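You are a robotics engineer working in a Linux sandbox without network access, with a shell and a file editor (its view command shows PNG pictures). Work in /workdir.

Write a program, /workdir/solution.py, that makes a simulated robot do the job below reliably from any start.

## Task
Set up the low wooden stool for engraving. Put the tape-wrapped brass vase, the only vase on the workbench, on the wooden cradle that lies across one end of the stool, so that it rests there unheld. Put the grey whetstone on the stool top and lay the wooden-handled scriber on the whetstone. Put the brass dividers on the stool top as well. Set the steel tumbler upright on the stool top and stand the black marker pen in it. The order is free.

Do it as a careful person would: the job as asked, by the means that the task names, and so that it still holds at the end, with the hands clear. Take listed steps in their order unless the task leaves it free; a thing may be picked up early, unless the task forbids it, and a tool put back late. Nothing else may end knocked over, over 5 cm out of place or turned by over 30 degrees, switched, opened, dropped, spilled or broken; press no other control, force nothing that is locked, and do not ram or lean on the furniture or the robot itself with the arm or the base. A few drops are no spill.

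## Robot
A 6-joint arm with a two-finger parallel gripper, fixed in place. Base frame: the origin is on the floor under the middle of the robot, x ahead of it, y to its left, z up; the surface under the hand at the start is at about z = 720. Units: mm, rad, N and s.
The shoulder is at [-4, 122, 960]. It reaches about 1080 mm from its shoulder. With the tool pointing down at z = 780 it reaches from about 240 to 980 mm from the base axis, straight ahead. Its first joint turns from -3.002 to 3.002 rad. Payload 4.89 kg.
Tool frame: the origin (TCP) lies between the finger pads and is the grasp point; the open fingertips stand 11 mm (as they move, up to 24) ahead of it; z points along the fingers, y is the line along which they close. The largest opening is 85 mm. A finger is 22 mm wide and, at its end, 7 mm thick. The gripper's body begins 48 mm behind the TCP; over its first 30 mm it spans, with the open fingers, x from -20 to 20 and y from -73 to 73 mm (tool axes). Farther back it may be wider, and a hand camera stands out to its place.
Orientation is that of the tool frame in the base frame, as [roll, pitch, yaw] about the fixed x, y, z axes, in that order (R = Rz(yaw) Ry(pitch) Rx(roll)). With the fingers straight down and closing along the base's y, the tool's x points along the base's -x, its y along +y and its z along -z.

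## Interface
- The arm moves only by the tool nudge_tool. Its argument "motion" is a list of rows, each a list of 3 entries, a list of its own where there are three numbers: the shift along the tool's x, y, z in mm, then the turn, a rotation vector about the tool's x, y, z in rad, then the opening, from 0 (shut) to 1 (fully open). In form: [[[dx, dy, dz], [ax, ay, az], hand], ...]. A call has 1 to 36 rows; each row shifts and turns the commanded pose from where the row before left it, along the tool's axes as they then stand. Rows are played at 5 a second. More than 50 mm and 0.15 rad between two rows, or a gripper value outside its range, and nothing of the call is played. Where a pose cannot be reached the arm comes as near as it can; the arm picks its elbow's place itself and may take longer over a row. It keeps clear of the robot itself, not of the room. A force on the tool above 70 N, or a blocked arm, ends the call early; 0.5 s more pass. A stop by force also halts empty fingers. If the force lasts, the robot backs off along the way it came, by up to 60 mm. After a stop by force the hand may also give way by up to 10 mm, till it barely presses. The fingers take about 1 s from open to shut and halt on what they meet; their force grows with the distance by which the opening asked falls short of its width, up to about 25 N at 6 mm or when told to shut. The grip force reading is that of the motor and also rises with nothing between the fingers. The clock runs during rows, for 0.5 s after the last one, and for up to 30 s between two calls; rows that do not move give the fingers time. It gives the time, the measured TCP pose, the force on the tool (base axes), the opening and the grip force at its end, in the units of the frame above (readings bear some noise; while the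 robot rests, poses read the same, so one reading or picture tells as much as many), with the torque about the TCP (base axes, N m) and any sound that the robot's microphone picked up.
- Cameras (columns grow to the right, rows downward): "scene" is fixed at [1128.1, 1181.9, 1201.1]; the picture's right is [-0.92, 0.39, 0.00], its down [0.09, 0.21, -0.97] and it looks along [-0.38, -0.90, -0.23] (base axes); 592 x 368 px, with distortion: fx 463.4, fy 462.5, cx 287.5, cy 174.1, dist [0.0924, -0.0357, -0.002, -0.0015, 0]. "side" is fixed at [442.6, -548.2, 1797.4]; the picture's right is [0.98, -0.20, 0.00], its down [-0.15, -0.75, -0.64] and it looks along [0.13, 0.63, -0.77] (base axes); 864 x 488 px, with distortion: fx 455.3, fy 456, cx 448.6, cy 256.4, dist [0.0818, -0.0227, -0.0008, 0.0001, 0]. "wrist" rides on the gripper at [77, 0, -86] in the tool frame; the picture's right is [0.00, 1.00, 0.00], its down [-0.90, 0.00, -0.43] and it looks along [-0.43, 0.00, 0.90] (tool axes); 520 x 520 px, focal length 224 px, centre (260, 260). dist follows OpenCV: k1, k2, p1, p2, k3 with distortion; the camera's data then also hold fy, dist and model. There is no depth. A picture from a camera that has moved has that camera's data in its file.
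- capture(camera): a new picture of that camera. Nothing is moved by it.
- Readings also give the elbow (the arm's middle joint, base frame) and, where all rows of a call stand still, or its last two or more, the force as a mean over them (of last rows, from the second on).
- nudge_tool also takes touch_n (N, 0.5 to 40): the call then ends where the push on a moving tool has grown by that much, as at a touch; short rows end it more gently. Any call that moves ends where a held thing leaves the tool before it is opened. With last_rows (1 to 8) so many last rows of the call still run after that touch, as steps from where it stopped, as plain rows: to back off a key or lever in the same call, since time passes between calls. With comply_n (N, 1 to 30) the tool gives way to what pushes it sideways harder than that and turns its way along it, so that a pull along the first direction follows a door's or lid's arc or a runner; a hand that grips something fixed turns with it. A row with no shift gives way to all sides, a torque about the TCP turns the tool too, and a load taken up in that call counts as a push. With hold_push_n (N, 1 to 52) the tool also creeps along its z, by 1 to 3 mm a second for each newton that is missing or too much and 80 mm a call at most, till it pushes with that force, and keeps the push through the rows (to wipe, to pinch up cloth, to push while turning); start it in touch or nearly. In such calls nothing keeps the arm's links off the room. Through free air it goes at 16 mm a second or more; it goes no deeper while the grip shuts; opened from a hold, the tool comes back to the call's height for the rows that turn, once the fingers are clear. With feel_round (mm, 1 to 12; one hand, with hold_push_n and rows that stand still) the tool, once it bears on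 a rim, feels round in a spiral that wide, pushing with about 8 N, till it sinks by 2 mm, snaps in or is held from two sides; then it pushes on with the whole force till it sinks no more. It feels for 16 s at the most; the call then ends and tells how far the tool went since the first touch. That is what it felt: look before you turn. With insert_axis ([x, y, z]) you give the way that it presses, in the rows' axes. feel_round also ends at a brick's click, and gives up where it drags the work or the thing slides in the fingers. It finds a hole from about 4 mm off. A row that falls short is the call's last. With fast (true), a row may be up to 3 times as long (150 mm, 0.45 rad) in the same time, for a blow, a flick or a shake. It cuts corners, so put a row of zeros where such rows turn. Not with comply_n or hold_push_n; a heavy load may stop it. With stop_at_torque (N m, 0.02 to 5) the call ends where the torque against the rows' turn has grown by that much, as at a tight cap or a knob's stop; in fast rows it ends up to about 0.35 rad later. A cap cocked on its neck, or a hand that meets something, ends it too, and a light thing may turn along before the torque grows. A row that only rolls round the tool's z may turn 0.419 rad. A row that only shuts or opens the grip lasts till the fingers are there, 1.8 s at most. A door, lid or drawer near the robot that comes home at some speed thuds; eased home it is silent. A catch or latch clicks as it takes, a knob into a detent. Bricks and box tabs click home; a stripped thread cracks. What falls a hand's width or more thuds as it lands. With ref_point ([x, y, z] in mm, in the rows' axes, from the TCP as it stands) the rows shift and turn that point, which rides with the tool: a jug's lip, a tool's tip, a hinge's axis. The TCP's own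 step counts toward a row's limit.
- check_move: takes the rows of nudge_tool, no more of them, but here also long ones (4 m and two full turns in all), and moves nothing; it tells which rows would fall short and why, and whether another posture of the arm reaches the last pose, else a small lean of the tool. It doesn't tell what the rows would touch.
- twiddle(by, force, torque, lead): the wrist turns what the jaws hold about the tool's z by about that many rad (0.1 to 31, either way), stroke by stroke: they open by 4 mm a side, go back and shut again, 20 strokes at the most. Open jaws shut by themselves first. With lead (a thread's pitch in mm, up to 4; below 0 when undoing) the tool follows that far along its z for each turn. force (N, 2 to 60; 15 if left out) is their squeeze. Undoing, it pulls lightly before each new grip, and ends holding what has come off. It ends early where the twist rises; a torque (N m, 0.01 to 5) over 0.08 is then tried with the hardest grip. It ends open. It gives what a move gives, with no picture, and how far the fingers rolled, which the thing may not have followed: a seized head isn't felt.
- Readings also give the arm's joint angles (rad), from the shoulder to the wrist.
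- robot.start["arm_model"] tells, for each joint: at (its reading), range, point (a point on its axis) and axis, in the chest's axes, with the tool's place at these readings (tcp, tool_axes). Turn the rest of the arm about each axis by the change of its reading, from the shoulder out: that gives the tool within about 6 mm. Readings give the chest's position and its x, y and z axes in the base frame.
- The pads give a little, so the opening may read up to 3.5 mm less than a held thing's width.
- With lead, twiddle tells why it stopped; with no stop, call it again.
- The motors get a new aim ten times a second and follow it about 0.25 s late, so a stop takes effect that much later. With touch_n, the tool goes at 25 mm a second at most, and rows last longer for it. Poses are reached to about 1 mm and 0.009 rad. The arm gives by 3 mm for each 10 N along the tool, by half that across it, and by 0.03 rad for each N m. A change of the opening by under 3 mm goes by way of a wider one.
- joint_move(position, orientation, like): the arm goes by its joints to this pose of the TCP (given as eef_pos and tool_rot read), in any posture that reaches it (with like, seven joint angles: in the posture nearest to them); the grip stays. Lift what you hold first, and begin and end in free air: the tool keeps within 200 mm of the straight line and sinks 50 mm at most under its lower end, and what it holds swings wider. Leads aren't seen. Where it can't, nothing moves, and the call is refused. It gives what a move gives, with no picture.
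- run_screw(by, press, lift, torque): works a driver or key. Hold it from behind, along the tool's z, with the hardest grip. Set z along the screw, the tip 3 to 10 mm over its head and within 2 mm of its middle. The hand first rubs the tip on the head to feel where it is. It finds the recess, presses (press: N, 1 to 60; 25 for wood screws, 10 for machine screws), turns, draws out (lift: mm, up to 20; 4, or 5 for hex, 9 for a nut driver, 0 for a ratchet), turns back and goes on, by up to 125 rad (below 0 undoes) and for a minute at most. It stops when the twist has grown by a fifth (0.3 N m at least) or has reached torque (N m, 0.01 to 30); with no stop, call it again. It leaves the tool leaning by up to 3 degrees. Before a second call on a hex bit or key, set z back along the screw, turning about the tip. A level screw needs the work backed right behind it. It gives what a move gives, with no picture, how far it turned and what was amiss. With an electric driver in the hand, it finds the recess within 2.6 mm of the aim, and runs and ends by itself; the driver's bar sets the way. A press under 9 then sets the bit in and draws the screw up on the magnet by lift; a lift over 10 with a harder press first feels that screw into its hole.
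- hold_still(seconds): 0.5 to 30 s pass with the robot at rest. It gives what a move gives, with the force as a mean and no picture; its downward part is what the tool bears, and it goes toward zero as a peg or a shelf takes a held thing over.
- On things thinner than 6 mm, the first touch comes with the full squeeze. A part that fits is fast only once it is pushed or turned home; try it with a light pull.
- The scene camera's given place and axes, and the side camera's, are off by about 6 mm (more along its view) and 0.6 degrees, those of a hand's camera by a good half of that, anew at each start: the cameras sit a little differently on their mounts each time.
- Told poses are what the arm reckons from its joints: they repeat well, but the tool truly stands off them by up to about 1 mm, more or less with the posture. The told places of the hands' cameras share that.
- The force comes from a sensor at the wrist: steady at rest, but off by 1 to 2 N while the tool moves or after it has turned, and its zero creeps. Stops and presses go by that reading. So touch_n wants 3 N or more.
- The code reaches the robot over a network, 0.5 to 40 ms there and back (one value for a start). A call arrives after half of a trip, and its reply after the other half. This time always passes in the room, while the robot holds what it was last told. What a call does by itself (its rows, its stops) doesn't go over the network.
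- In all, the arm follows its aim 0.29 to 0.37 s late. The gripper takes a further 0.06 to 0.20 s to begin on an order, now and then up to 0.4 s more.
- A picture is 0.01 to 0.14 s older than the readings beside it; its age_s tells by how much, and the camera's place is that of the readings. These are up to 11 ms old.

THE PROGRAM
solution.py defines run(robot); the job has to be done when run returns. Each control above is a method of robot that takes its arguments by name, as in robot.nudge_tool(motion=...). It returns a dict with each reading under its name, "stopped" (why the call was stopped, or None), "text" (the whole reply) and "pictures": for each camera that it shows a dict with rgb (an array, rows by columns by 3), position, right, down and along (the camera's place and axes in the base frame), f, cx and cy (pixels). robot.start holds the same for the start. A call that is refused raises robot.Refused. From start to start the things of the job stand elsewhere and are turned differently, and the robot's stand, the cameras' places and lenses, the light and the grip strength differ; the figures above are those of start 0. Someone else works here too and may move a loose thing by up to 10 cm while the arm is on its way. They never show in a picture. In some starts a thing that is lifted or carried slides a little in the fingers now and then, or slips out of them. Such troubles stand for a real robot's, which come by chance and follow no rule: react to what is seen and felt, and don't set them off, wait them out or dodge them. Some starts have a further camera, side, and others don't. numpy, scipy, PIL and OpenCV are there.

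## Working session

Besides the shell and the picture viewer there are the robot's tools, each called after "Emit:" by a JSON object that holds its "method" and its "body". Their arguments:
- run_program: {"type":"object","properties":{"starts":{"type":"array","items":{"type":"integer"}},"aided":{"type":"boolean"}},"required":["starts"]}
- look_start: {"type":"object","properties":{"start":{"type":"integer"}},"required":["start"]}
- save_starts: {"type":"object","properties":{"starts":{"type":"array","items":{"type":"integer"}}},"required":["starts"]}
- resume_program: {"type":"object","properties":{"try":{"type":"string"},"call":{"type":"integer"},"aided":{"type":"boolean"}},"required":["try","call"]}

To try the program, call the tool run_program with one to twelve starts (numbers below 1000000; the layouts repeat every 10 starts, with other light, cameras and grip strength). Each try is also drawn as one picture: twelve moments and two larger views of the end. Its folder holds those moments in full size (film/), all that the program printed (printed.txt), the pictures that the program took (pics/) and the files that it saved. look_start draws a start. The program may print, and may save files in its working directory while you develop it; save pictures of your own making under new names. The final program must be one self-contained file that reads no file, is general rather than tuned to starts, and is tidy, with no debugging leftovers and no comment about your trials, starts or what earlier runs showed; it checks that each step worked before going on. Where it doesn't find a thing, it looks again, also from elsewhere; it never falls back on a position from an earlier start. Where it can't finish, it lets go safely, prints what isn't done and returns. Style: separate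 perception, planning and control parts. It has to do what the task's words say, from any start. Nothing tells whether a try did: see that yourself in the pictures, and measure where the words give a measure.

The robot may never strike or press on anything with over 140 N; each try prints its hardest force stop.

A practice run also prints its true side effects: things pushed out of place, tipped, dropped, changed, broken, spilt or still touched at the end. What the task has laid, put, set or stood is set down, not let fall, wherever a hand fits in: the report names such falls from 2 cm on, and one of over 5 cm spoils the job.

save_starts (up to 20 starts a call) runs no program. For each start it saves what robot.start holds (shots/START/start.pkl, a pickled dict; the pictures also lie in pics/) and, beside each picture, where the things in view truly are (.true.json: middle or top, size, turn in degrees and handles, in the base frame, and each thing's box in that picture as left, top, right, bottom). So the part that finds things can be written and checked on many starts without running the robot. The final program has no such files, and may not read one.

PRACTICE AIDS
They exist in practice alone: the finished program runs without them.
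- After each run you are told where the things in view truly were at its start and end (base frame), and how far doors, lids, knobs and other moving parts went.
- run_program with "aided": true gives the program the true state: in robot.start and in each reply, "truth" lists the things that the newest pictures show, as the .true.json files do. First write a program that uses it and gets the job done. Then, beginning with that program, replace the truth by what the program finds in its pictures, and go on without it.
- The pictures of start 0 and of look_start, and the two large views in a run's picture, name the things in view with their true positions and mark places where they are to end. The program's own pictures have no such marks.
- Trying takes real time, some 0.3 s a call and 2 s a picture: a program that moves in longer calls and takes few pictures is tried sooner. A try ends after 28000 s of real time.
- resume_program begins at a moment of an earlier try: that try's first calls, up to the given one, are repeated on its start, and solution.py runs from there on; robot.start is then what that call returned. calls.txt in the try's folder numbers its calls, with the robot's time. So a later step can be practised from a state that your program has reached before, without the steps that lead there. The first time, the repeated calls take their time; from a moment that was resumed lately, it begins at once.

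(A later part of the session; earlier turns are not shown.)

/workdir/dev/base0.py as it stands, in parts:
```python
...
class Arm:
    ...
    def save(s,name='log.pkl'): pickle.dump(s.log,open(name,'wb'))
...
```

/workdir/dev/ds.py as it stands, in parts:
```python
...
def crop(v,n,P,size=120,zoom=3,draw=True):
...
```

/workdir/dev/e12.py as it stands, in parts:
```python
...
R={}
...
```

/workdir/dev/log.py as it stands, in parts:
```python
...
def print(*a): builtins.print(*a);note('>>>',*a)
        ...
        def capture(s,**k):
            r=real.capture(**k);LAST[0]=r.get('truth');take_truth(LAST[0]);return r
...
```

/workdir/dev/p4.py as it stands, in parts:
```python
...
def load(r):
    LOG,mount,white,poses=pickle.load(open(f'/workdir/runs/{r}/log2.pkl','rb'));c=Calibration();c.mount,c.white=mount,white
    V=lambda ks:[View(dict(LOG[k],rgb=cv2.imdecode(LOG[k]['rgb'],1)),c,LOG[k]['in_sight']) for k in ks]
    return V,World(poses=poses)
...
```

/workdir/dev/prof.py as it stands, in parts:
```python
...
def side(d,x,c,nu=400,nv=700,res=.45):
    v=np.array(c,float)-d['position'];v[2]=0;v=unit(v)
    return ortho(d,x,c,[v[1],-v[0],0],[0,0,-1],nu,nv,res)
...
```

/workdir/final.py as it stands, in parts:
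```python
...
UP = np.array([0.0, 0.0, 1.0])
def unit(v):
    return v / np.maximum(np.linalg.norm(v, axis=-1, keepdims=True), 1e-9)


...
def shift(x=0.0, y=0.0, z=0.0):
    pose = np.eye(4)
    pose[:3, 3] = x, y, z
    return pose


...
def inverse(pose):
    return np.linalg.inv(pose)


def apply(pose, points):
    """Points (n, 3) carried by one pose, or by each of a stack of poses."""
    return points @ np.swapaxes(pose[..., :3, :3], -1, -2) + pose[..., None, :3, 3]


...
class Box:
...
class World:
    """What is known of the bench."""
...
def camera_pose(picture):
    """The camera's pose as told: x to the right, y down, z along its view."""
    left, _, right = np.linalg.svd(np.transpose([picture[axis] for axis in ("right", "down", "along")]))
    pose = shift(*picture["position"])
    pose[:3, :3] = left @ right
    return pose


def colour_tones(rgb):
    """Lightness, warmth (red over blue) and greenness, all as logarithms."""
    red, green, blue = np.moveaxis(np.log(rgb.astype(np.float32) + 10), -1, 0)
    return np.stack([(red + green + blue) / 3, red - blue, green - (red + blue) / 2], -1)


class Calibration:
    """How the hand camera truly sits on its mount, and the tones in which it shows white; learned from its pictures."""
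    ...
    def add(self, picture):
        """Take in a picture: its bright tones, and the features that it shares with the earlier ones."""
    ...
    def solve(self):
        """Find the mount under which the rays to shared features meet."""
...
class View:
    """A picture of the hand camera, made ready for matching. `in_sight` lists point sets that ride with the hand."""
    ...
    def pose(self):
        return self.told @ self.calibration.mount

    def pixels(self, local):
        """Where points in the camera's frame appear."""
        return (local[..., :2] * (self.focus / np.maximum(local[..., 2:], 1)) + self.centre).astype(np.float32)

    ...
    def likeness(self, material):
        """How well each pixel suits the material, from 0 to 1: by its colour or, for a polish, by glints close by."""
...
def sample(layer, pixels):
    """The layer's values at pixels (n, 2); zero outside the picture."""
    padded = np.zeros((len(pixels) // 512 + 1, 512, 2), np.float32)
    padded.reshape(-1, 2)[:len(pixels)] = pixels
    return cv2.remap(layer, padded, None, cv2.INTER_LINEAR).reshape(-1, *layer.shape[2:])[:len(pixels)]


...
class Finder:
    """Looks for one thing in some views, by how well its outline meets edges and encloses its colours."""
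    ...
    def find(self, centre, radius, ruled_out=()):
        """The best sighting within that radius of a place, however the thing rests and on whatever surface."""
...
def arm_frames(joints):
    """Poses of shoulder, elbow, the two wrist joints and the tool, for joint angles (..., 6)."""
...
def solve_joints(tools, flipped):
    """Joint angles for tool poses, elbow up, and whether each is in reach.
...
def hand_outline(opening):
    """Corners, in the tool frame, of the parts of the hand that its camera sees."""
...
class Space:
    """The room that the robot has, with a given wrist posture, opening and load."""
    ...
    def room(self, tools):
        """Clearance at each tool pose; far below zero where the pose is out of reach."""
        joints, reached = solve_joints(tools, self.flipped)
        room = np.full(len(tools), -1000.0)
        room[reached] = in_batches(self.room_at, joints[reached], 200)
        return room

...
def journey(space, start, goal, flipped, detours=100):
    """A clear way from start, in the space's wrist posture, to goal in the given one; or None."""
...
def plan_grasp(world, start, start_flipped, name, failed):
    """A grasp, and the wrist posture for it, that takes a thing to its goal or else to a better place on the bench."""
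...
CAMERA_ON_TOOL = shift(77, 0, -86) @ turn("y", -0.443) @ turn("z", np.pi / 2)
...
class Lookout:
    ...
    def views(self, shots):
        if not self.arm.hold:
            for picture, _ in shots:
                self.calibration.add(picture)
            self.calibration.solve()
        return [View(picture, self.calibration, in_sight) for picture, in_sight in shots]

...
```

View /workdir/runs/037_start114/film.png

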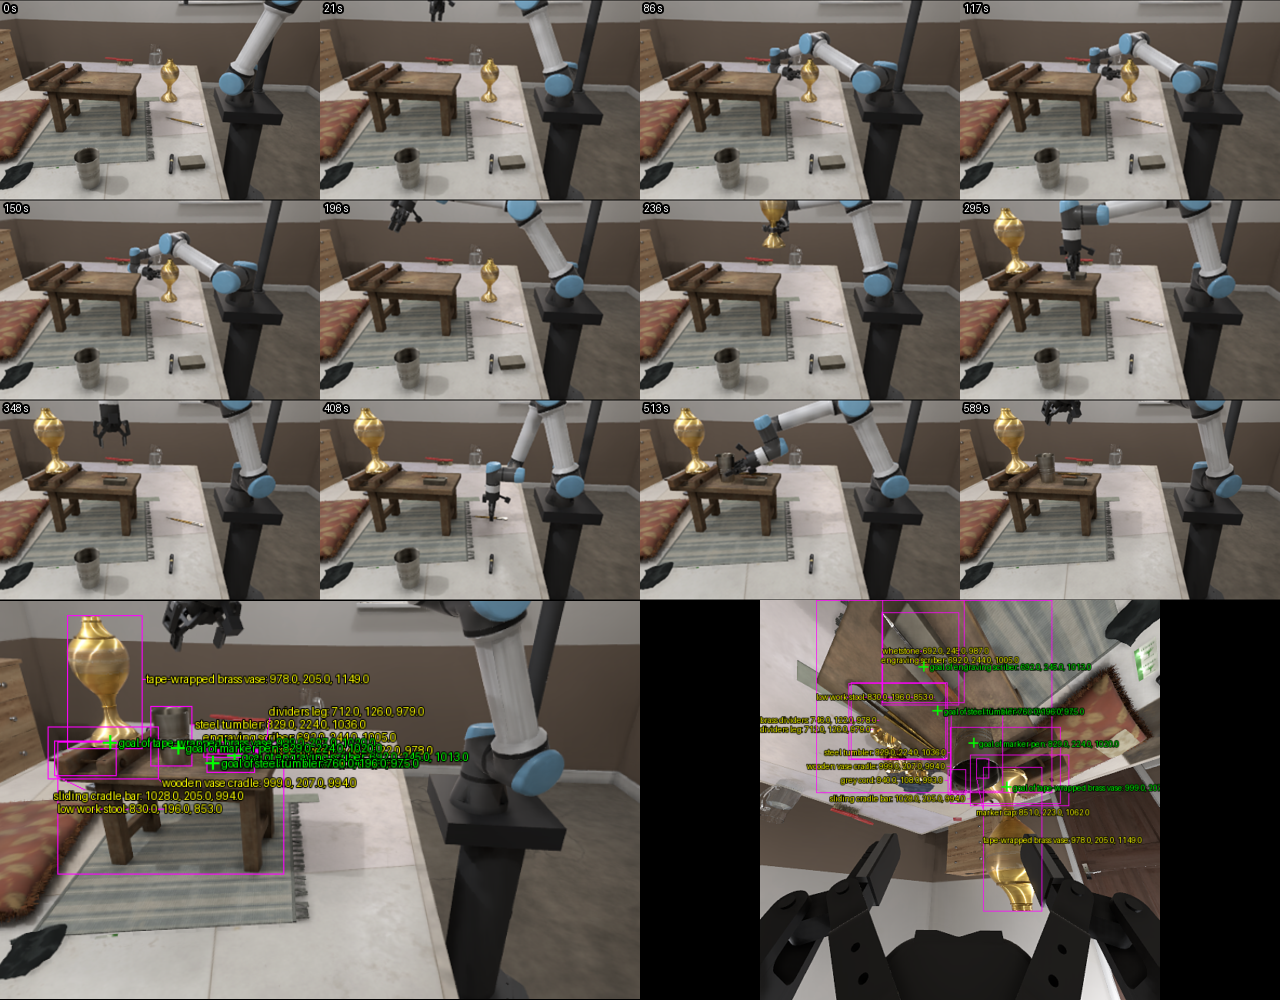

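```bash
cd /workdir; sed -n 30,75p runs/037_start114/calls.txt | tr '\n' ';'; python -c "
from PIL import Image
ims=[Image.open(f'runs/037_start114/film/{n}.png').convert('RGB') for n in ('02_86s','03_117s','04_150s','05_196s')]
print(ims[0].size)
w,h=ims[0].size
o=Image.new('RGB',(1600,1200))
for i,m in enumerate(ims): o.paste(m.crop((int(w*.32),0,int(w*.95),int(h*.76))).resize((800,600),Image.LANCZOS),((i%2)*800,(i//2)*600))
o.save('/tmp/m.png')"; ls runs/037_start114/pics | head -50 | tr '\n' ' '
```

```text
30 74.8 s capture;31 86.4 s nudge_tool;32 89.5 s nudge_tool;33 95.2 s nudge_tool;34 95.2 s capture;35 97.6 s nudge_tool;36 97.6 s capture;37 104.4 s nudge_tool;38 104.4 s capture;39 107.1 s nudge_tool;40 107.1 s capture;41 117.4 s nudge_tool;42 120.4 s nudge_tool;43 126.3 s nudge_tool;44 126.3 s capture;45 128.6 s nudge_tool;46 128.7 s capture;47 136.5 s nudge_tool;48 136.6 s capture;49 139.2 s nudge_tool;50 139.2 s capture;51 149.7 s nudge_tool;52 152.7 s nudge_tool;53 158.6 s nudge_tool;54 158.6 s capture;55 161.0 s nudge_tool;56 161.0 s capture;57 169.3 s nudge_tool;58 169.3 s capture;59 171.9 s nudge_tool;60 171.9 s capture;61 184.4 s nudge_tool;62 187.5 s nudge_tool;63 193.2 s nudge_tool;64 193.2 s capture;65 195.6 s nudge_tool;66 195.6 s capture;67 204.1 s nudge_tool;68 204.1 s capture;69 206.8 s nudge_tool;70 206.8 s capture;71 220.8 s nudge_tool;72 220.8 s capture;73 225.8 s nudge_tool;74 227.8 s nudge_tool;75 229.7 s nudge_tool;(640, 400)
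000_scene.json 000_scene.png 000_side.json 000_side.png 000_wrist.json 000_wrist.png 002_wrist.json 002_wrist.png 005_wrist.json 005_wrist.png 007_wrist.json 007_wrist.png 009_wrist.json 009_wrist.png 012_wrist.json 012_wrist.png 014_wrist.json 014_wrist.png 016_wrist.json 016_wrist.png 019_wrist.json 019_wrist.png 021_wrist.json 021_wrist.png 023_wrist.json 023_wrist.png 026_wrist.json 026_wrist.png 029_wrist.json 029_wrist.png 031_wrist.json 031_wrist.png 034_wrist.json 034_wrist.png 036_wrist.json 036_wrist.png 042_wrist.json 042_wrist.png 044_wrist.json 044_wrist.png 047_wrist.json 047_wrist.png 049_wrist.json 049_wrist.png 055_wrist.json 055_wrist.png 057_wrist.json 057_wrist.png 060_wrist.json 060_wrist.png 
```

View /tmp/m.png

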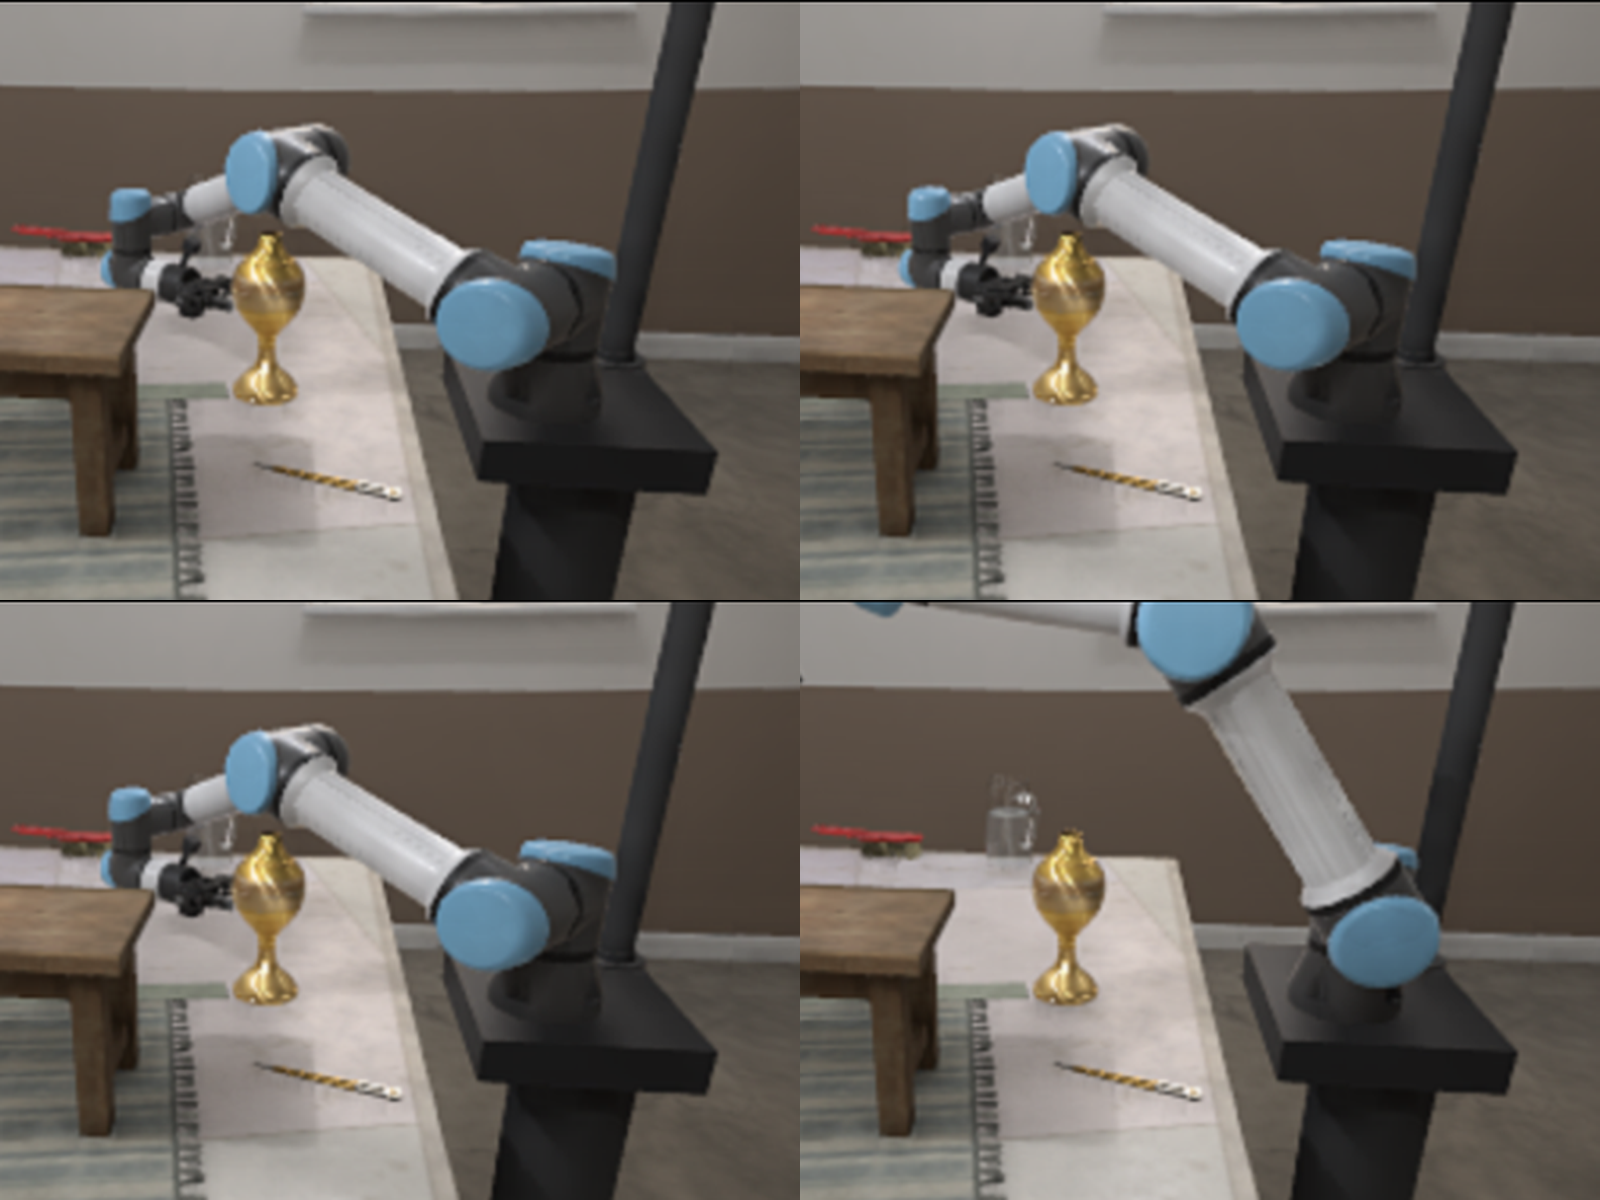

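```bash
cd /workdir; cp final.py /tmp/keep.py; python - <<'EOF'
src=open('final.py').read()
src+='''

def run(robot):
    s=robot.start
    print({k:v for k,v in s.items() if k not in ('pictures','arm_model','truth')})
    for t in s.get('truth',[]): print(t.get('name'),t.get('centre'),t.get('size'))
    for c in ('scene','side','wrist'):
        try:
            r=robot.capture(camera=c)
            for t in r.get('truth',[]): print(c,t.get('name'),t.get('centre'),t.get('size'))
        except Exception as e: print(e)
'''
open('solution.py','w').write(src)
EOF
```

```text
(no output)
```

Emit:
{"method": "resume_program", "body": {"try": "037_start114", "call": 31, "aided": true}}

```text
start 114: the program ran to its end; ended at 86 s after 3 calls; force stops 0; side effects: none; picture: runs/038_start114/film.png
truly, at the start (base frame, mm): tape-wrapped brass vase middle [459.0, -156.0, 856.0], turned 114.0 degrees; wooden vase cradle middle [999.0, 207.0, 994.0], turned 90.0 degrees; whetstone middle [340.0, 458.0, 732.0], turned 103.0 degrees; stool top top [760.0, 196.0, 975.0], turned 90.0 degrees; engraving scriber middle [853.0, 262.0, 980.0], turned -170.0 degrees; brass dividers middle [366.0, 127.0, 724.0], turned -18.0 degrees; steel tumbler middle [705.0, 586.0, 781.0], turned -157.0 degrees; marker pen middle [419.0, 473.0, 728.0], turned -180.0 degrees
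truly, at the end (base frame, mm): tape-wrapped brass vase middle [459.0, -156.0, 856.0], turned 114.0 degrees; wooden vase cradle middle [999.0, 207.0, 994.0], turned 90.0 degrees; whetstone middle [340.0, 458.0, 732.0], turned 103.0 degrees; stool top top [760.0, 196.0, 975.0], turned 90.0 degrees; engraving scriber middle [853.0, 262.0, 980.0], turned -170.0 degrees; brass dividers middle [366.0, 127.0, 724.0], turned -18.0 degrees; steel tumbler middle [705.0, 586.0, 781.0], turned -157.0 degrees; marker pen middle [419.0, 473.0, 728.0], turned -180.0 degrees; fluted vase crown middle [778.0, -101.0, 758.0], turned 100.0 degrees; fluted vase crown middle [852.0, -179.0, 755.0], turned 90.0 degrees; fluted vase crown middle [862.0, -177.0, 792.0], turned 105.0 degrees
truly, parts that move: dividers leg turns from 0 (shut) to 70 (open) degrees: 0 at the start, 0 to 0 on the way, 0 at the end; sliding cradle bar slides from 0 (shut) to 35 (open) mm: -0 at the start, -0 to -0 on the way, -0 at the end
 25.0]
stool top None [210.0, 280.0]
engraving scriber [853.0, 262.0, 980.0] [124.0, 13.0, 13.0]
brass dividers [366.0, 127.0, 724.0] [217.0, 23.0, 8.0]
steel tumbler [705.0, 586.0, 781.0] [83.0, 81.0, 122.0]
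marker pen [419.0, 473.0, 728.0] [15.0, 15.0, 94.0]
fluted vase crown [778.0, -101.0, 758.0] [101.0, 101.0, 71.0]
fluted vase crown [852.0, -179.0, 755.0] [101.0, 101.0, 71.0]
fluted vase crown [862.0, -177.0, 792.0] [101.0, 101.0, 71.0]
scene tape-wrapped brass vase [459.0, -156.0, 856.0] [119.0, 119.0, 273.0]
scene wooden vase cradle [999.0, 207.0, 994.0] [275.0, 169.0, 38.0]
scene whetstone [340.0, 458.0, 732.0] [52.0, 98.0, 25.0]
scene stool top None [210.0, 280.0]
scene engraving scriber [853.0, 262.0, 980.0] [124.0, 13.0, 13.0]
scene brass dividers [366.0, 127.0, 724.0] [217.0, 23.0, 8.0]
scene steel tumbler [705.0, 586.0, 781.0] [83.0, 81.0, 122.0]
scene marker pen [419.0, 473.0, 728.0] [15.0, 15.0, 94.0]
scene fluted vase crown [778.0, -101.0, 758.0] [101.0, 101.0, 71.0]
scene fluted vase crown [852.0, -179.0, 755.0] [101.0, 101.0, 71.0]
scene fluted vase crown [862.0, -177.0, 792.0] [101.0, 101.0, 71.0]
side tape-wrapped brass vase [459.0, -156.0, 856.0] [119.0, 119.0, 273.0]
side wooden vase cradle [999.0, 207.0, 994.0] [275.0, 169.0, 38.0]
side whetstone [340.0, 458.0, 732.0] [52.0, 98.0, 25.0]
side stool top None [210.0, 280.0]
side engraving scriber [853.0, 262.0, 980.0] [124.0, 13.0, 13.0]
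side brass dividers [366.0, 127.0, 724.0] [217.0, 23.0, 8.0]
side steel tumbler [705.0, 586.0, 781.0] [83.0, 81.0, 122.0]
side marker pen [419.0, 473.0, 728.0] [15.0, 15.0, 94.0]
side fluted vase crown [778.0, -101.0, 758.0] [101.0, 101.0, 71.0]
side fluted vase crown [852.0, -179.0, 755.0] [101.0, 101.0, 71.0]
side fluted vase crown [862.0, -177.0, 792.0] [101.0, 101.0, 71.0]
wrist tape-wrapped brass vase [459.0, -156.0, 856.0] [119.0, 119.0, 273.0]
wrist wooden vase cradle [999.0, 207.0, 994.0] [275.0, 169.0, 38.0]
wrist whetstone [340.0, 458.0, 732.0] [52.0, 98.0, 25.0]
wrist stool top None [210.0, 280.0]
wrist engraving scriber [853.0, 262.0, 980.0] [124.0, 13.0, 13.0]
wrist brass dividers [366.0, 127.0, 724.0] [217.0, 23.0, 8.0]
wrist steel tumbler [705.0, 586.0, 781.0] [83.0, 81.0, 122.0]
wrist marker pen [419.0, 473.0, 728.0] [15.0, 15.0, 94.0]
wrist fluted vase crown [778.0, -101.0, 758.0] [101.0, 101.0, 71.0]
wrist fluted vase crown [852.0, -179.0, 755.0] [101.0, 101.0, 71.0]
wrist fluted vase crown [862.0, -177.0, 792.0] [101.0, 101.0, 71.0]
```

```bash
cd /workdir; cp final.py solution.py; head -c 1500 runs/038_start114/printed.txt; ls runs/038_start114/pics; python -c "
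from PIL import Image
import glob
f=sorted(glob.glob('runs/038_start114/pics/*side.png'))[-1];g=sorted(glob.glob('runs/038_start114/pics/*wrist.png'))[-1]
a=Image.open(f).convert('RGB');b=Image.open(g).convert('RGB')
o=Image.new('RGB',(1900,900));o.paste(a.crop((150,150,650,488)).resize((1300,879),Image.LANCZOS),(0,0));o.paste(b.resize((600,600)),(1300,0));o.save('/tmp/m.png')"
```

```text
{'stopped': 'stopped in row 21: the arm was blocked (upper arm on something outside); the commanded pose is now the measured one', 'text': "t: 86.4\neef_pos: [520.1, -281.0, 840.8]\ntool_rot: [-3.054, -1.56, 2.527]\nwrist_force: [1.4, 1.5, 0.9]\nmoment: [-0.05, -0.06, 0.21]\nwidth: 66.3\ngrip_force: 0.0\njoint angles: [-0.714, 1.26, 0.0, 0.693, 0.394, 1.758, -0.002]\nelbow: [369.8, -260.0, 1089.8]\njoints allow a turn about the tool's z of: [2.967, -2.967]\nthe upper arm leant on something, up to 70 N\nchest position: [0.2, 0.1, 960.0]\nchest axes: [[1.0, 0.0, 0.0], [0.0, 1.0, 0.0], [0.0, 0.0, 1.0]]\nhardest press of base, trunk or arm so far: 67 N\nstops so far: 1\nstopped in row 21: the arm was blocked (upper arm on something outside); the commanded pose is now the measured one", 't': 86.4, 'eef_pos': [520.1, -281.0, 840.8], 'tool_rot': [-3.054, -1.56, 2.527], 'wrist_force': [1.4, 1.5, 0.9], 'moment': [-0.05, -0.06, 0.21], 'width': 66.3, 'grip_force': 0.0, 'joint angles': [-0.714, 1.26, 0.0, 0.693, 0.394, 1.758, -0.002], 'elbow': [369.8, -260.0, 1089.8], "joints allow a turn about the tool's z of": [2.967, -2.967], 'the upper arm leant on something, up to 70 N': '', 'chest position': [0.2, 0.1, 960.0], 'chest axes': [[1.0, 0.0, 0.0], [0.0, 1.0, 0.0], [0.0, 0.0, 1.0]], 'hardest press of base, trunk or arm so far': '67 N', 'stops so far': 1, 'stopped in row 21': 'the arm was blocked (upper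 arm on something outside); the commanded pose is now the measured one'}
tape-wrapped br040_scene.json
040_scene.png
041_side.json
041_side.png
042_wrist.json
042_wrist.png
```

View /tmp/m.png

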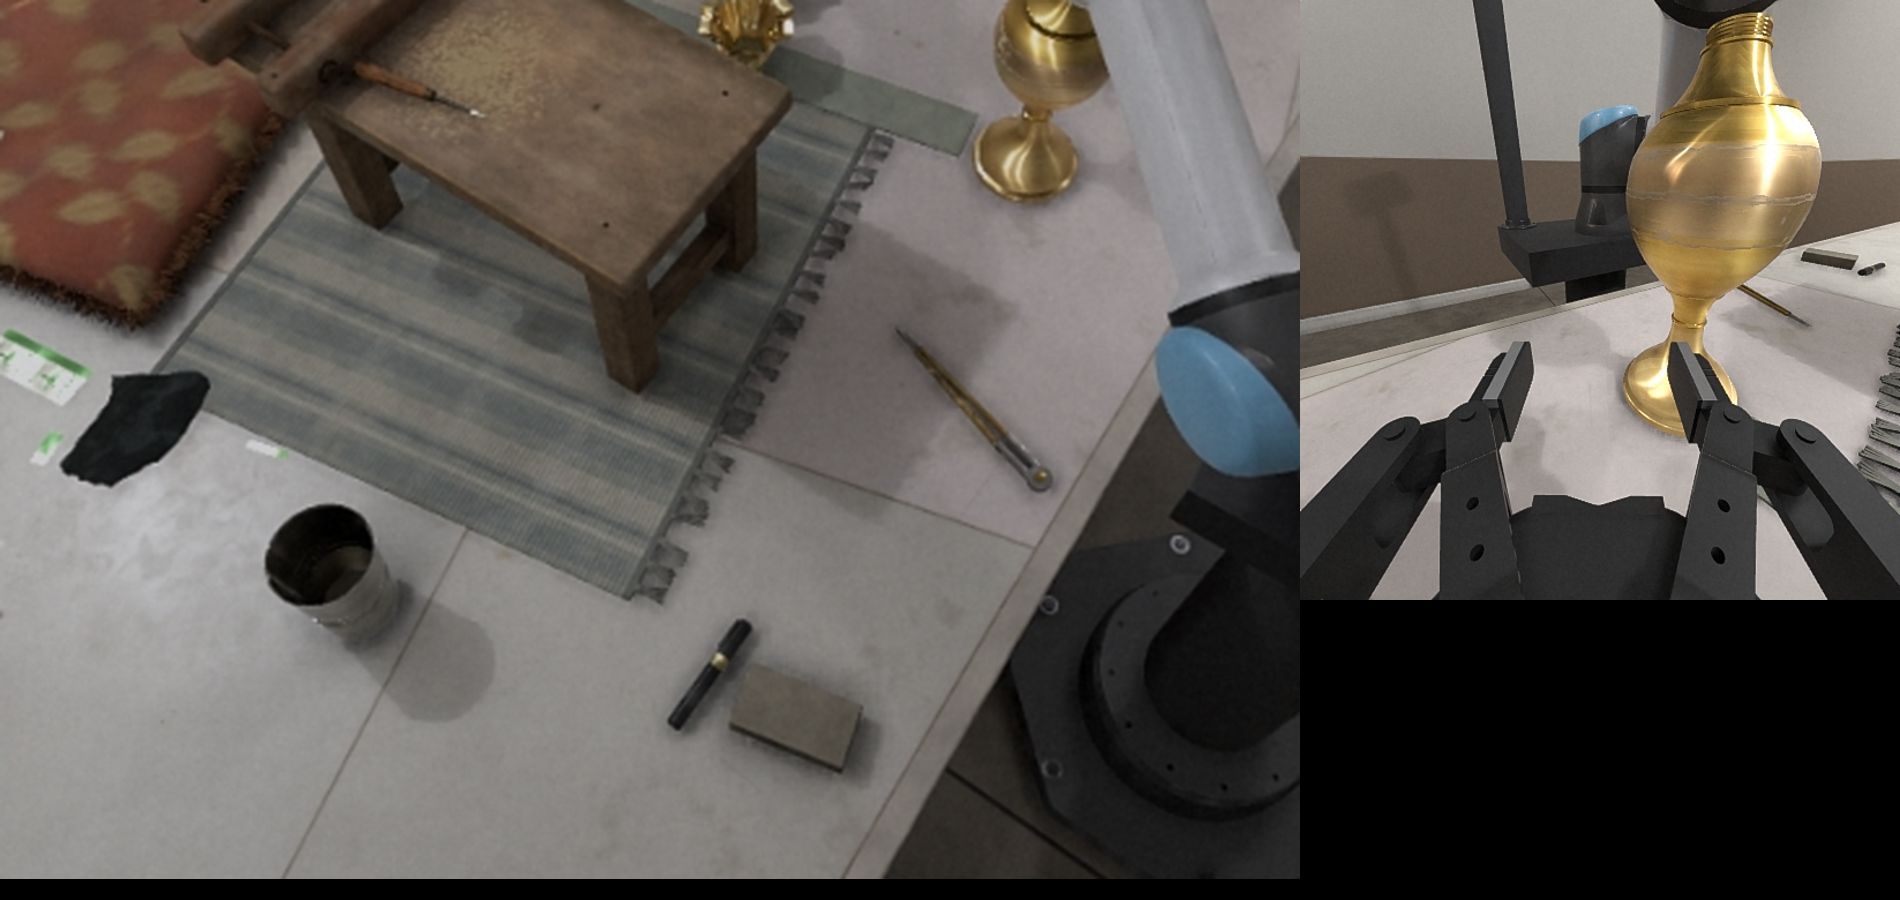

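```bash
cd /workdir; cat > /tmp/x114.py <<'EOF'
import json,glob
exec(open('final.py').read())
np.set_printoptions(precision=1,suppress=True,linewidth=200)
w=World();w.poses['stool']=shift(830,196,975);w.poses['cradle']=shift(982,205,1013);w.poses['vase']=shift(459,-156,720)
q=np.array([-0.714,1.26,0.693,0.394,1.758,-0.002]);F=arm_frames(q);T=F[-1];print(T,(F[0]@shift(0,138,425))[:3,3])
sp=Space(w,False,66.);print('room at stop',sp.room(T[None]))
d=unit(T[:3,2]*(1,1,0));V=np.array([459,-156,720.])
for back in (72,100,139,162,200):
    for z in (812,841,870):
        P=T.copy();P[:3,3]=V-back*d;P[2,3]=z;j,ok=solve_joints(P,False);E=(arm_frames(j)[0]@shift(0,138,425))[:3,3]
        print(back,z,ok,j,'elbow over mouth',E-V-273*UP,'room',sp.room(P[None]))
p=json.load(open('runs/037_start114/pics/036_wrist.json'));S=camera_pose(p)@inverse(CAMERA_ON_TOOL)
for a in (-2,0,2):
  w.poses['vase']=shift(459+a,-156+a,720)
  w.clutter=[(Box((-70,70),(-70,70),(0,110)),shift(*c,720)) for c in ((778,-101),(857,-178))]
  g,fl=plan_grasp(w,S,False,'vase',[]);R=w.poses['vase']@g.ready;print('ready',R[:3,3],R[:3,2],fl)
  for leg in journey(Space(w,False,66.),S,R,fl):
    if isinstance(leg,Crossing): continue
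    r=sp.room(leg);j=solve_joints(leg,False)[0];E=(arm_frames(j)[0]@shift(0,138,425))[:,:3,3]-V-273*UP
    print(leg[0,:3,3],leg[-1,:3,3],'min room',r.min(),'closest elbow',E[np.linalg.norm(E,axis=1).argmin()])
EOF
python /tmp/x114.py
```

```text
[[  -0.     0.5   -0.9  520.1]
 [   0.     0.9    0.5 -281. ]
 [   1.    -0.    -0.   841. ]
 [   0.     0.     0.     1. ]] [ 456.2 -160.7 1090. ]
room at stop [31.4]
72 812 True [-0.6  1.2  0.9  0.6  1.7 -0. ] elbow over mouth [  1.4  39.8 127.9] room [35.1]
72 841 True [-0.6  1.1  0.9  0.5  1.7 -0. ] elbow over mouth [ -4.6  44.  144.6] room [22.9]
72 870 True [-0.6  1.1  0.9  0.5  1.7 -0. ] elbow over mouth [-10.6  48.3 159.9] room [10.1]
100 812 True [-0.6  1.3  0.8  0.5  1.7 -0. ] elbow over mouth [10.9 34.7 97.1] room [35.1]
100 841 True [-0.6  1.2  0.8  0.4  1.7 -0. ] elbow over mouth [  6.2  38.1 114. ] room [44.7]
100 870 True [-0.6  1.2  0.8  0.4  1.7 -0. ] elbow over mouth [  1.3  41.5 129.3] room [33.7]
139 812 True [-0.6  1.4  0.5  0.3  1.7 -0. ] elbow over mouth [23.6 28.  35.4] room [-22.2]
139 841 True [-0.6  1.4  0.5  0.3  1.7 -0. ] elbow over mouth [20.9 29.8 53. ] room [-5.4]
139 870 True [-0.6  1.3  0.5  0.2  1.7 -0. ] elbow over mouth [18.1 31.8 68.3] room [9.6]
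162 812 False [-0.6  1.6  0.   0.1  1.7 -0. ] elbow over mouth [ 27.9  26.2 -56.5] room [-1000.]
162 841 False [-0.6  1.6  0.   0.   1.7 -0. ] elbow over mouth [ 28.4  25.8 -41.4] room [-1000.]
162 870 False [-0.6  1.6  0.  -0.   1.7 -0. ] elbow over mouth [ 28.4  25.8 -26.4] room [-1000.]
200 812 False [-0.6  1.6  0.   0.1  1.6 -0. ] elbow over mouth [ 28.4  27.7 -55.4] room [-1000.]
200 841 False [-0.6  1.6  0.   0.   1.6 -0. ] elbow over mouth [ 28.9  27.4 -41. ] room [-1000.]
200 870 False [-0.6  1.6  0.  -0.   1.6 -0. ] elbow over mouth [ 28.9  27.4 -26.6] room [-1000.]
ready [ 519.4 -194.   812. ] [-0.9  0.5 -0. ] False
[ 408.9 -113.7 1086. ] [ 519.4 -284.   852. ] min room 27.44523093325978 closest elbow [-3.6 -5.4 98.6]
[ 519.4 -284.   852. ] [ 519.4 -284.   812. ] min room 12.143509690340707 closest elbow [ 1.5 -9.9 75.4]
[ 519.4 -284.   812. ] [ 519.4 -194.   812. ] min room 12.143509690340707 closest elbow [ 1.5 -9.9 75.4]
ready [ 521.4 -192.   812. ] [-0.9  0.5 -0. ] False
[ 408.9 -113.7 1086. ] [ 431.4 -347.9  962. ] min room 32.932803257722135 closest elbow [-58.4 -27.9 190.2]
[ 431.4 -347.9  962. ] [ 431.4 -347.9  812. ] min room 34.0 closest elbow [-35.3 -54.7 118.6]
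[ 431.4 -347.9  812. ] [ 521.4 -192.   812. ] min room 32.32568166783339 closest elbow [-11.7   1.6 127.7]
ready [ 516.2 -200.3  812. ] [-0.8  0.6 -0. ] False
[ 408.9 -113.7 1086. ] [ 471.2 -278.2 1022. ] min room 37.743230934352766 closest elbow [-62.5   2.  217.4]
[ 471.2 -278.2 1022. ] [ 471.2 -278.2  812. ] min room 26.221996951440147 closest elbow [-28.  -34.4 127.7]
[ 471.2 -278.2  812. ] [ 516.2 -200.3  812. ] min room 33.999999999999886 closest elbow [-13.5   1.1 131.5]
```

```bash
cd /workdir; cat dev/where.py; grep -c capture runs/037_start113/calls.txt; ls runs/037_start113/film
```

```text
"""python dev/where.py RUN x y z t0 t1 : crops round a point in a run's wrist pictures."""
import sys,glob,json,numpy as np
from PIL import Image,ImageDraw
run=sys.argv[1];P=np.array(sys.argv[2:5],float);t0,t1=map(float,sys.argv[5:7]);half=int(sys.argv[7]) if len(sys.argv)>7 else 100
fs=sorted(glob.glob(f'runs/{run}/pics/*_wrist.png'))
caps=[l.split() for l in open(f'runs/{run}/calls.txt') if 'capture' in l]
sel=[]
for f,c in zip(fs[1:],caps):
    if t0<float(c[1])<t1:
        p=json.load(open(f[:-3]+'json'));d=P-p['position'];z=d@p['along']
        u,v=260+p['f']*(d@p['right'])/z,260+p['f']*(d@p['down'])/z
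        ok=z>0 and 0<u<520 and 0<v<420
        print(f.split('/')[-1][:-10],c[:2],p['position'],'IN' if ok else '',round(np.linalg.norm(d)))
        if ok: sel.append((f,c[1],u,v))
sel=sel[:24];S=260
M=Image.new('RGB',(6*S,S*((len(sel)+5)//6)))
for k,(f,t,u,v) in enumerate(sel):
    im=Image.open(f).crop((int(u)-half,int(v)-half,int(u)+half,int(v)+half)).resize((S,S),Image.LANCZOS);ImageDraw.Draw(im).text((5,5),f.split('/')[-1][:-10]+' '+t,fill='red');M.paste(im,(k%6*S,k//6*S))
M.save('/tmp/m.png')
120
00_0s.png
01_25s.png
02_85s.png
03_114s.png
04_158s.png
05_204s.png
06_247s.png
07_311s.png
08_414s.png
09_521s.png
10_612s.png
11_740s.png
```

View /workdir/runs/037_start113/film.png

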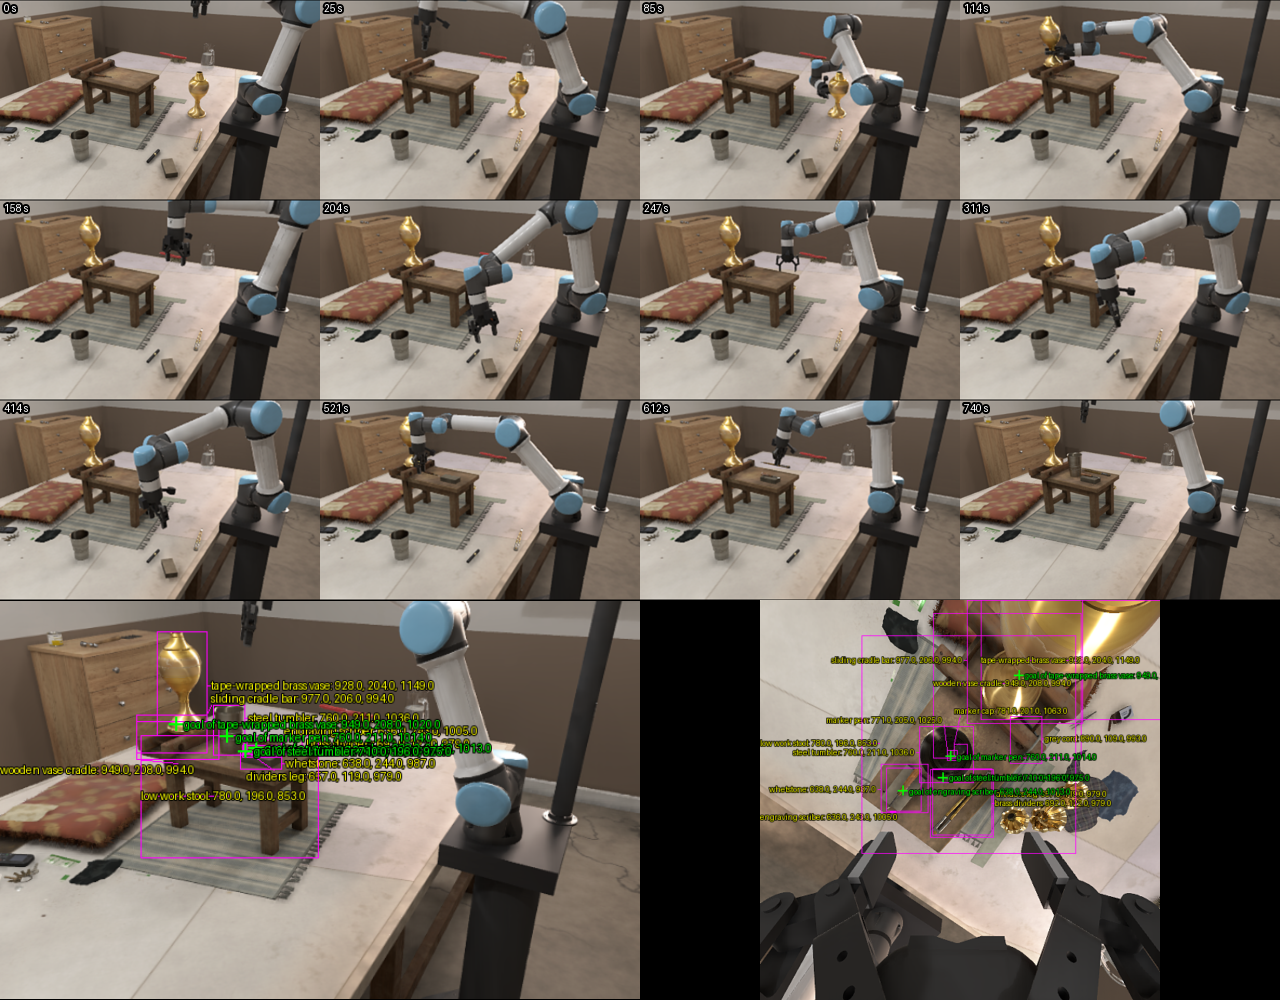

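```bash
cd /workdir; python dev/where.py 037_start113 264 512 740 0 470 70 | grep IN | tr '\n' ';' | cut -c1-2500
```

```text
002 ['2', '3.5'] [75.7, 478.7, 1248.6] IN 543;005 ['4', '5.8'] [286.0, 423.5, 1248.2] IN 516;007 ['6', '8.1'] [339.8, 196.9, 1237.5] IN 594;026 ['22', '27.2'] [324.7, 569.6, 1290.8] IN 557;034 ['28', '70.5'] [343.7, -23.4, 1191.7] IN 705;039 ['32', '85.2'] [464.4, -126.5, 891.4] IN 686;069 ['55', '153.2'] [1.0, 480.7, 1249.4] IN 574;071 ['57', '155.5'] [217.5, 459.4, 1248.9] IN 514;074 ['59', '157.8'] [321.2, 233.6, 1236.0] IN 572;076 ['61', '159.9'] [402.8, 71.3, 1237.0] IN 679;087 ['71', '172.1'] [643.8, 255.6, 1291.7] IN 717;089 ['73', '174.6'] [481.0, 477.5, 1291.6] IN 594;092 ['75', '177.1'] [239.1, 612.6, 1291.3] IN 561;095 ['77', '193.6'] [262.7, 514.1, 1083.5] IN 344;097 ['79', '196.6'] [128.8, 400.6, 1035.9] IN 344;099 ['81', '201.0'] [282.3, 395.1, 941.2] IN 233;102 ['83', '203.8'] [374.1, 472.3, 940.8] IN 232;107 ['87', '221.0'] [792.9, -108.0, 1056.0] IN 874;110 ['89', '233.4'] [733.5, -125.5, 1061.0] IN 854;112 ['91', '236.9'] [468.5, -185.6, 864.1] IN 737;129 ['106', '275.5'] [153.4, 479.8, 1249.5] IN 522;132 ['108', '277.8'] [350.3, 387.0, 1249.0] IN 531;134 ['110', '280.1'] [369.9, 166.7, 1236.4] IN 614;154 ['128', '311.5'] [262.4, 513.2, 1084.0] IN 344;156 ['130', '313.7'] [174.6, 362.0, 1035.3] IN 343;158 ['132', '318.4'] [323.4, 408.6, 940.9] IN 234;160 ['134', '321.2'] [382.4, 512.2, 941.0] IN 233;181 ['153', '377.5'] [76.1, 477.9, 1248.6] IN 543;183 ['155', '379.8'] [284.4, 424.0, 1248.2] IN 516;186 ['157', '382.1'] [339.5, 196.8, 1236.9] IN 593;202 ['173', '401.4'] [325.8, 571.6, 1291.4] IN 558;205 ['175', '413.6'] [263.1, 510.5, 1085.7] IN 346;207 ['177', '415.8'] [174.6, 359.0, 1038.7] IN 347;209 ['179', '420.1'] [322.0, 408.7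, 940.5] IN 233;211 ['181', '422.9'] [382.4, 513.0, 941.3] IN 234;214 ['183', '438.4'] [817.8, -103.1, 997.8] IN 867;220 ['189', '456.0'] [841.7, -112.3, 993.3] IN 887;224 ['192', '468.1'] [262.4, 513.1, 971.6] IN 232;
```

View /tmp/m.png

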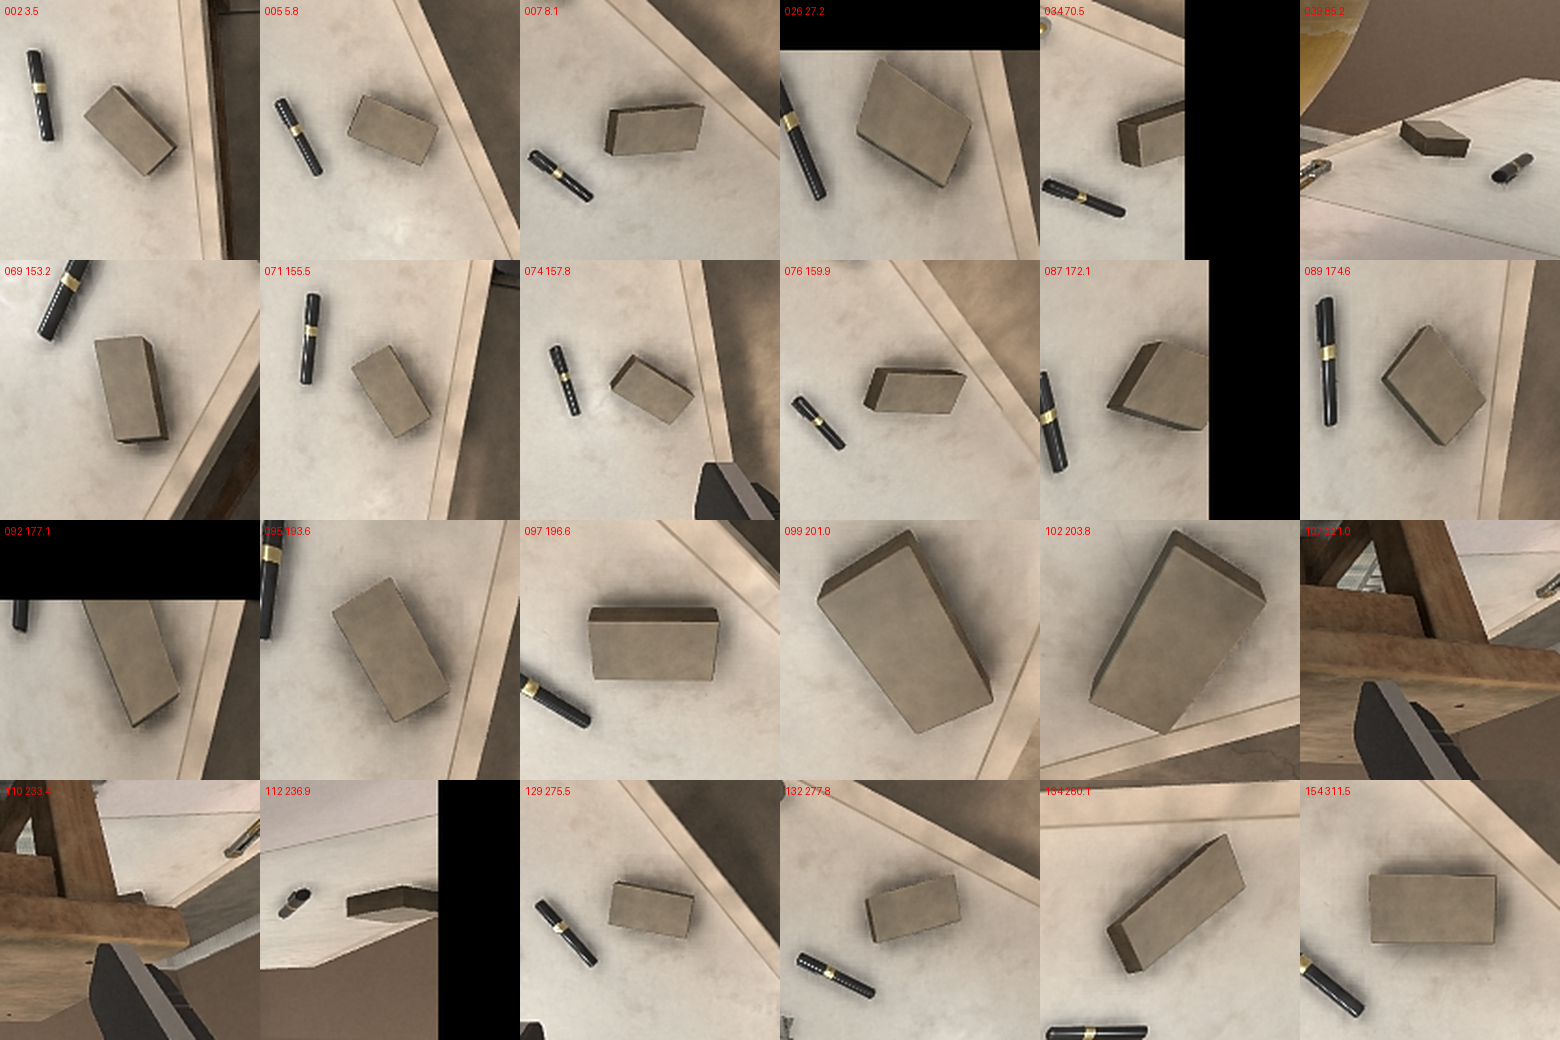

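```bash
cd /workdir; cat > dev/rp.py <<'EOF'
"""Replay helpers: a run's wrist pictures as views."""
import sys,time,json,glob,pickle,os
exec(open(sys.argv[1]).read())
from PIL import Image
np.set_printoptions(precision=2,suppress=True,linewidth=220)
def shots_of(run):
    out={}
    for f in sorted(glob.glob(f'runs/{run}/pics/*_wrist.png'))[1:]:
        out[int(f.split('/')[-1][:3])]=f
    return out
def load(f):
    p=json.load(open(f[:-3]+'json'));p['rgb']=np.array(Image.open(f).convert('RGB'))
    T=camera_pose(p)@inverse(CAMERA_ON_TOOL)
    return p,[apply(T,x) for x in hand_outline(85.)]
def calib(run,n=20):
    c=Calibration();path=f'/workdir/tmp/cal_{run}.pkl'
    if os.path.exists(path): c.mount,c.white=pickle.load(open(path,'rb'));return c
    for f in list(shots_of(run).values())[:n]: c.add(load(f)[0])
    c.solve();pickle.dump((c.mount,c.white),open(path,'wb'));return c
def view(f,c): p,s=load(f);return View(p,c,s)
EOF
cat > /tmp/w113.py <<'EOF'
exec(open('dev/rp.py').read())
run='037_start113';S=shots_of(run);c=calib(run,30);print('white',c.white)
P=np.array([264,512,745.])
for ks in ((2,5,7),(95,97),(99,102),(154,156),(158,160),(209,211),(224,)):
    V=[view(S[k],c) for k in ks]
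    for v in V:
        t=colour_tones(v.rgb)-v.white
        px=v.pixels(apply(inverse(v.pose),P+np.array([(0,0,0),(10,5,0),(-10,-5,0),(70,70,-25),(-60,-60,-25)])))
        q=sample(cv2.blur(t,(5,5)),px);print('   stone',q[:3].mean(0),'bench',q[3],q[4],'like',sample(v.likeness('stone'),px))
    s=Finder(World(),'whetstone',V).find(P,168);print(ks,round(s.score,2),s.pose[:3,3])
EOF
export OMP_NUM_THREADS=1 OPENBLAS_NUM_THREADS=1; python /tmp/w113.py final.py
```

```text
white [5.31 0.12 0.01]
   stone [-0.42  0.14  0.02] bench [ 0.03 -0.01  0.  ] [0.01 0.06 0.  ] like [0.93 0.99 0.99 0.   0.01]
   stone [-0.47  0.15  0.02] bench [ 0.02 -0.02  0.  ] [-0.02  0.07 -0.  ] like [0.85 0.97 0.84 0.   0.01]
   stone [-0.46  0.14  0.02] bench [ 0.   -0.02  0.  ] [-0.02  0.07 -0.  ] like [0.96 0.99 0.81 0.   0.01]
(2, 5, 7) 0.49 [264.26 512.29 732.5 ]
   stone [-0.51  0.16  0.02] bench [-0.01 -0.01  0.  ] [-0.07  0.07  0.  ] like [0.83 0.78 0.64 0.   0.04]
   stone [-0.45  0.14  0.02] bench [-0.01 -0.01  0.  ] [-0.    0.06 -0.  ] like [0.87 0.97 0.89 0.   0.01]
(95, 97) 0.52 [262.5 513.5 732.5]
   stone [-0.47  0.13  0.02] bench [-0.02 -0.01  0.  ] [-0.05  0.07  0.  ] like [0.99 0.99 0.98 0.   0.03]
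   stone [-0.52  0.17  0.02] bench [-0.   -0.02  0.  ] [-0.04  0.06 -0.  ] like [0.6  0.75 0.42 0.   0.02]
(99, 102) 0.41 [262.25 513.1  732.5 ]
   stone [-0.5   0.16  0.02] bench [-0.01 -0.01  0.  ] [-0.03  0.07 -0.  ] like [0.65 0.93 0.74 0.   0.02]
   stone [-0.45  0.13  0.02] bench [-0.01 -0.01  0.  ] [0.   0.06 0.  ] like [0.98 0.98 0.97 0.   0.01]
(154, 156) 0.53 [263.25 512.35 732.5 ]
   stone [-0.5   0.15  0.02] bench [-0.   -0.01  0.  ] [-0.05  0.07 -0.  ] like [0.75 0.9  0.85 0.   0.02]
   stone [-0.5   0.17  0.02] bench [ 0.   -0.01  0.  ] [-0.03  0.07  0.  ] like [0.63 0.73 0.62 0.   0.01]
(158, 160) 0.41 [262.25 513.15 732.5 ]
   stone [-0.5   0.15  0.02] bench [ 0.   -0.02  0.  ] [-0.05  0.07  0.  ] like [0.92 0.89 0.85 0.   0.03]
   stone [-0.51  0.17  0.02] bench [ 0.01 -0.01 -0.  ] [-0.03  0.07  0.  ] like [0.71 0.61 0.57 0.   0.02]
(209, 211) 0.41 [262.05 513.15 732.5 ]
   stone [-0.53  0.16  0.03] bench [-0.   -0.02  0.  ] [-0.02  0.07  0.  ] like [0.76 0.85 0.87 0.   0.02]
(224,) 0.37 [262.4 513.6 732.5]
```

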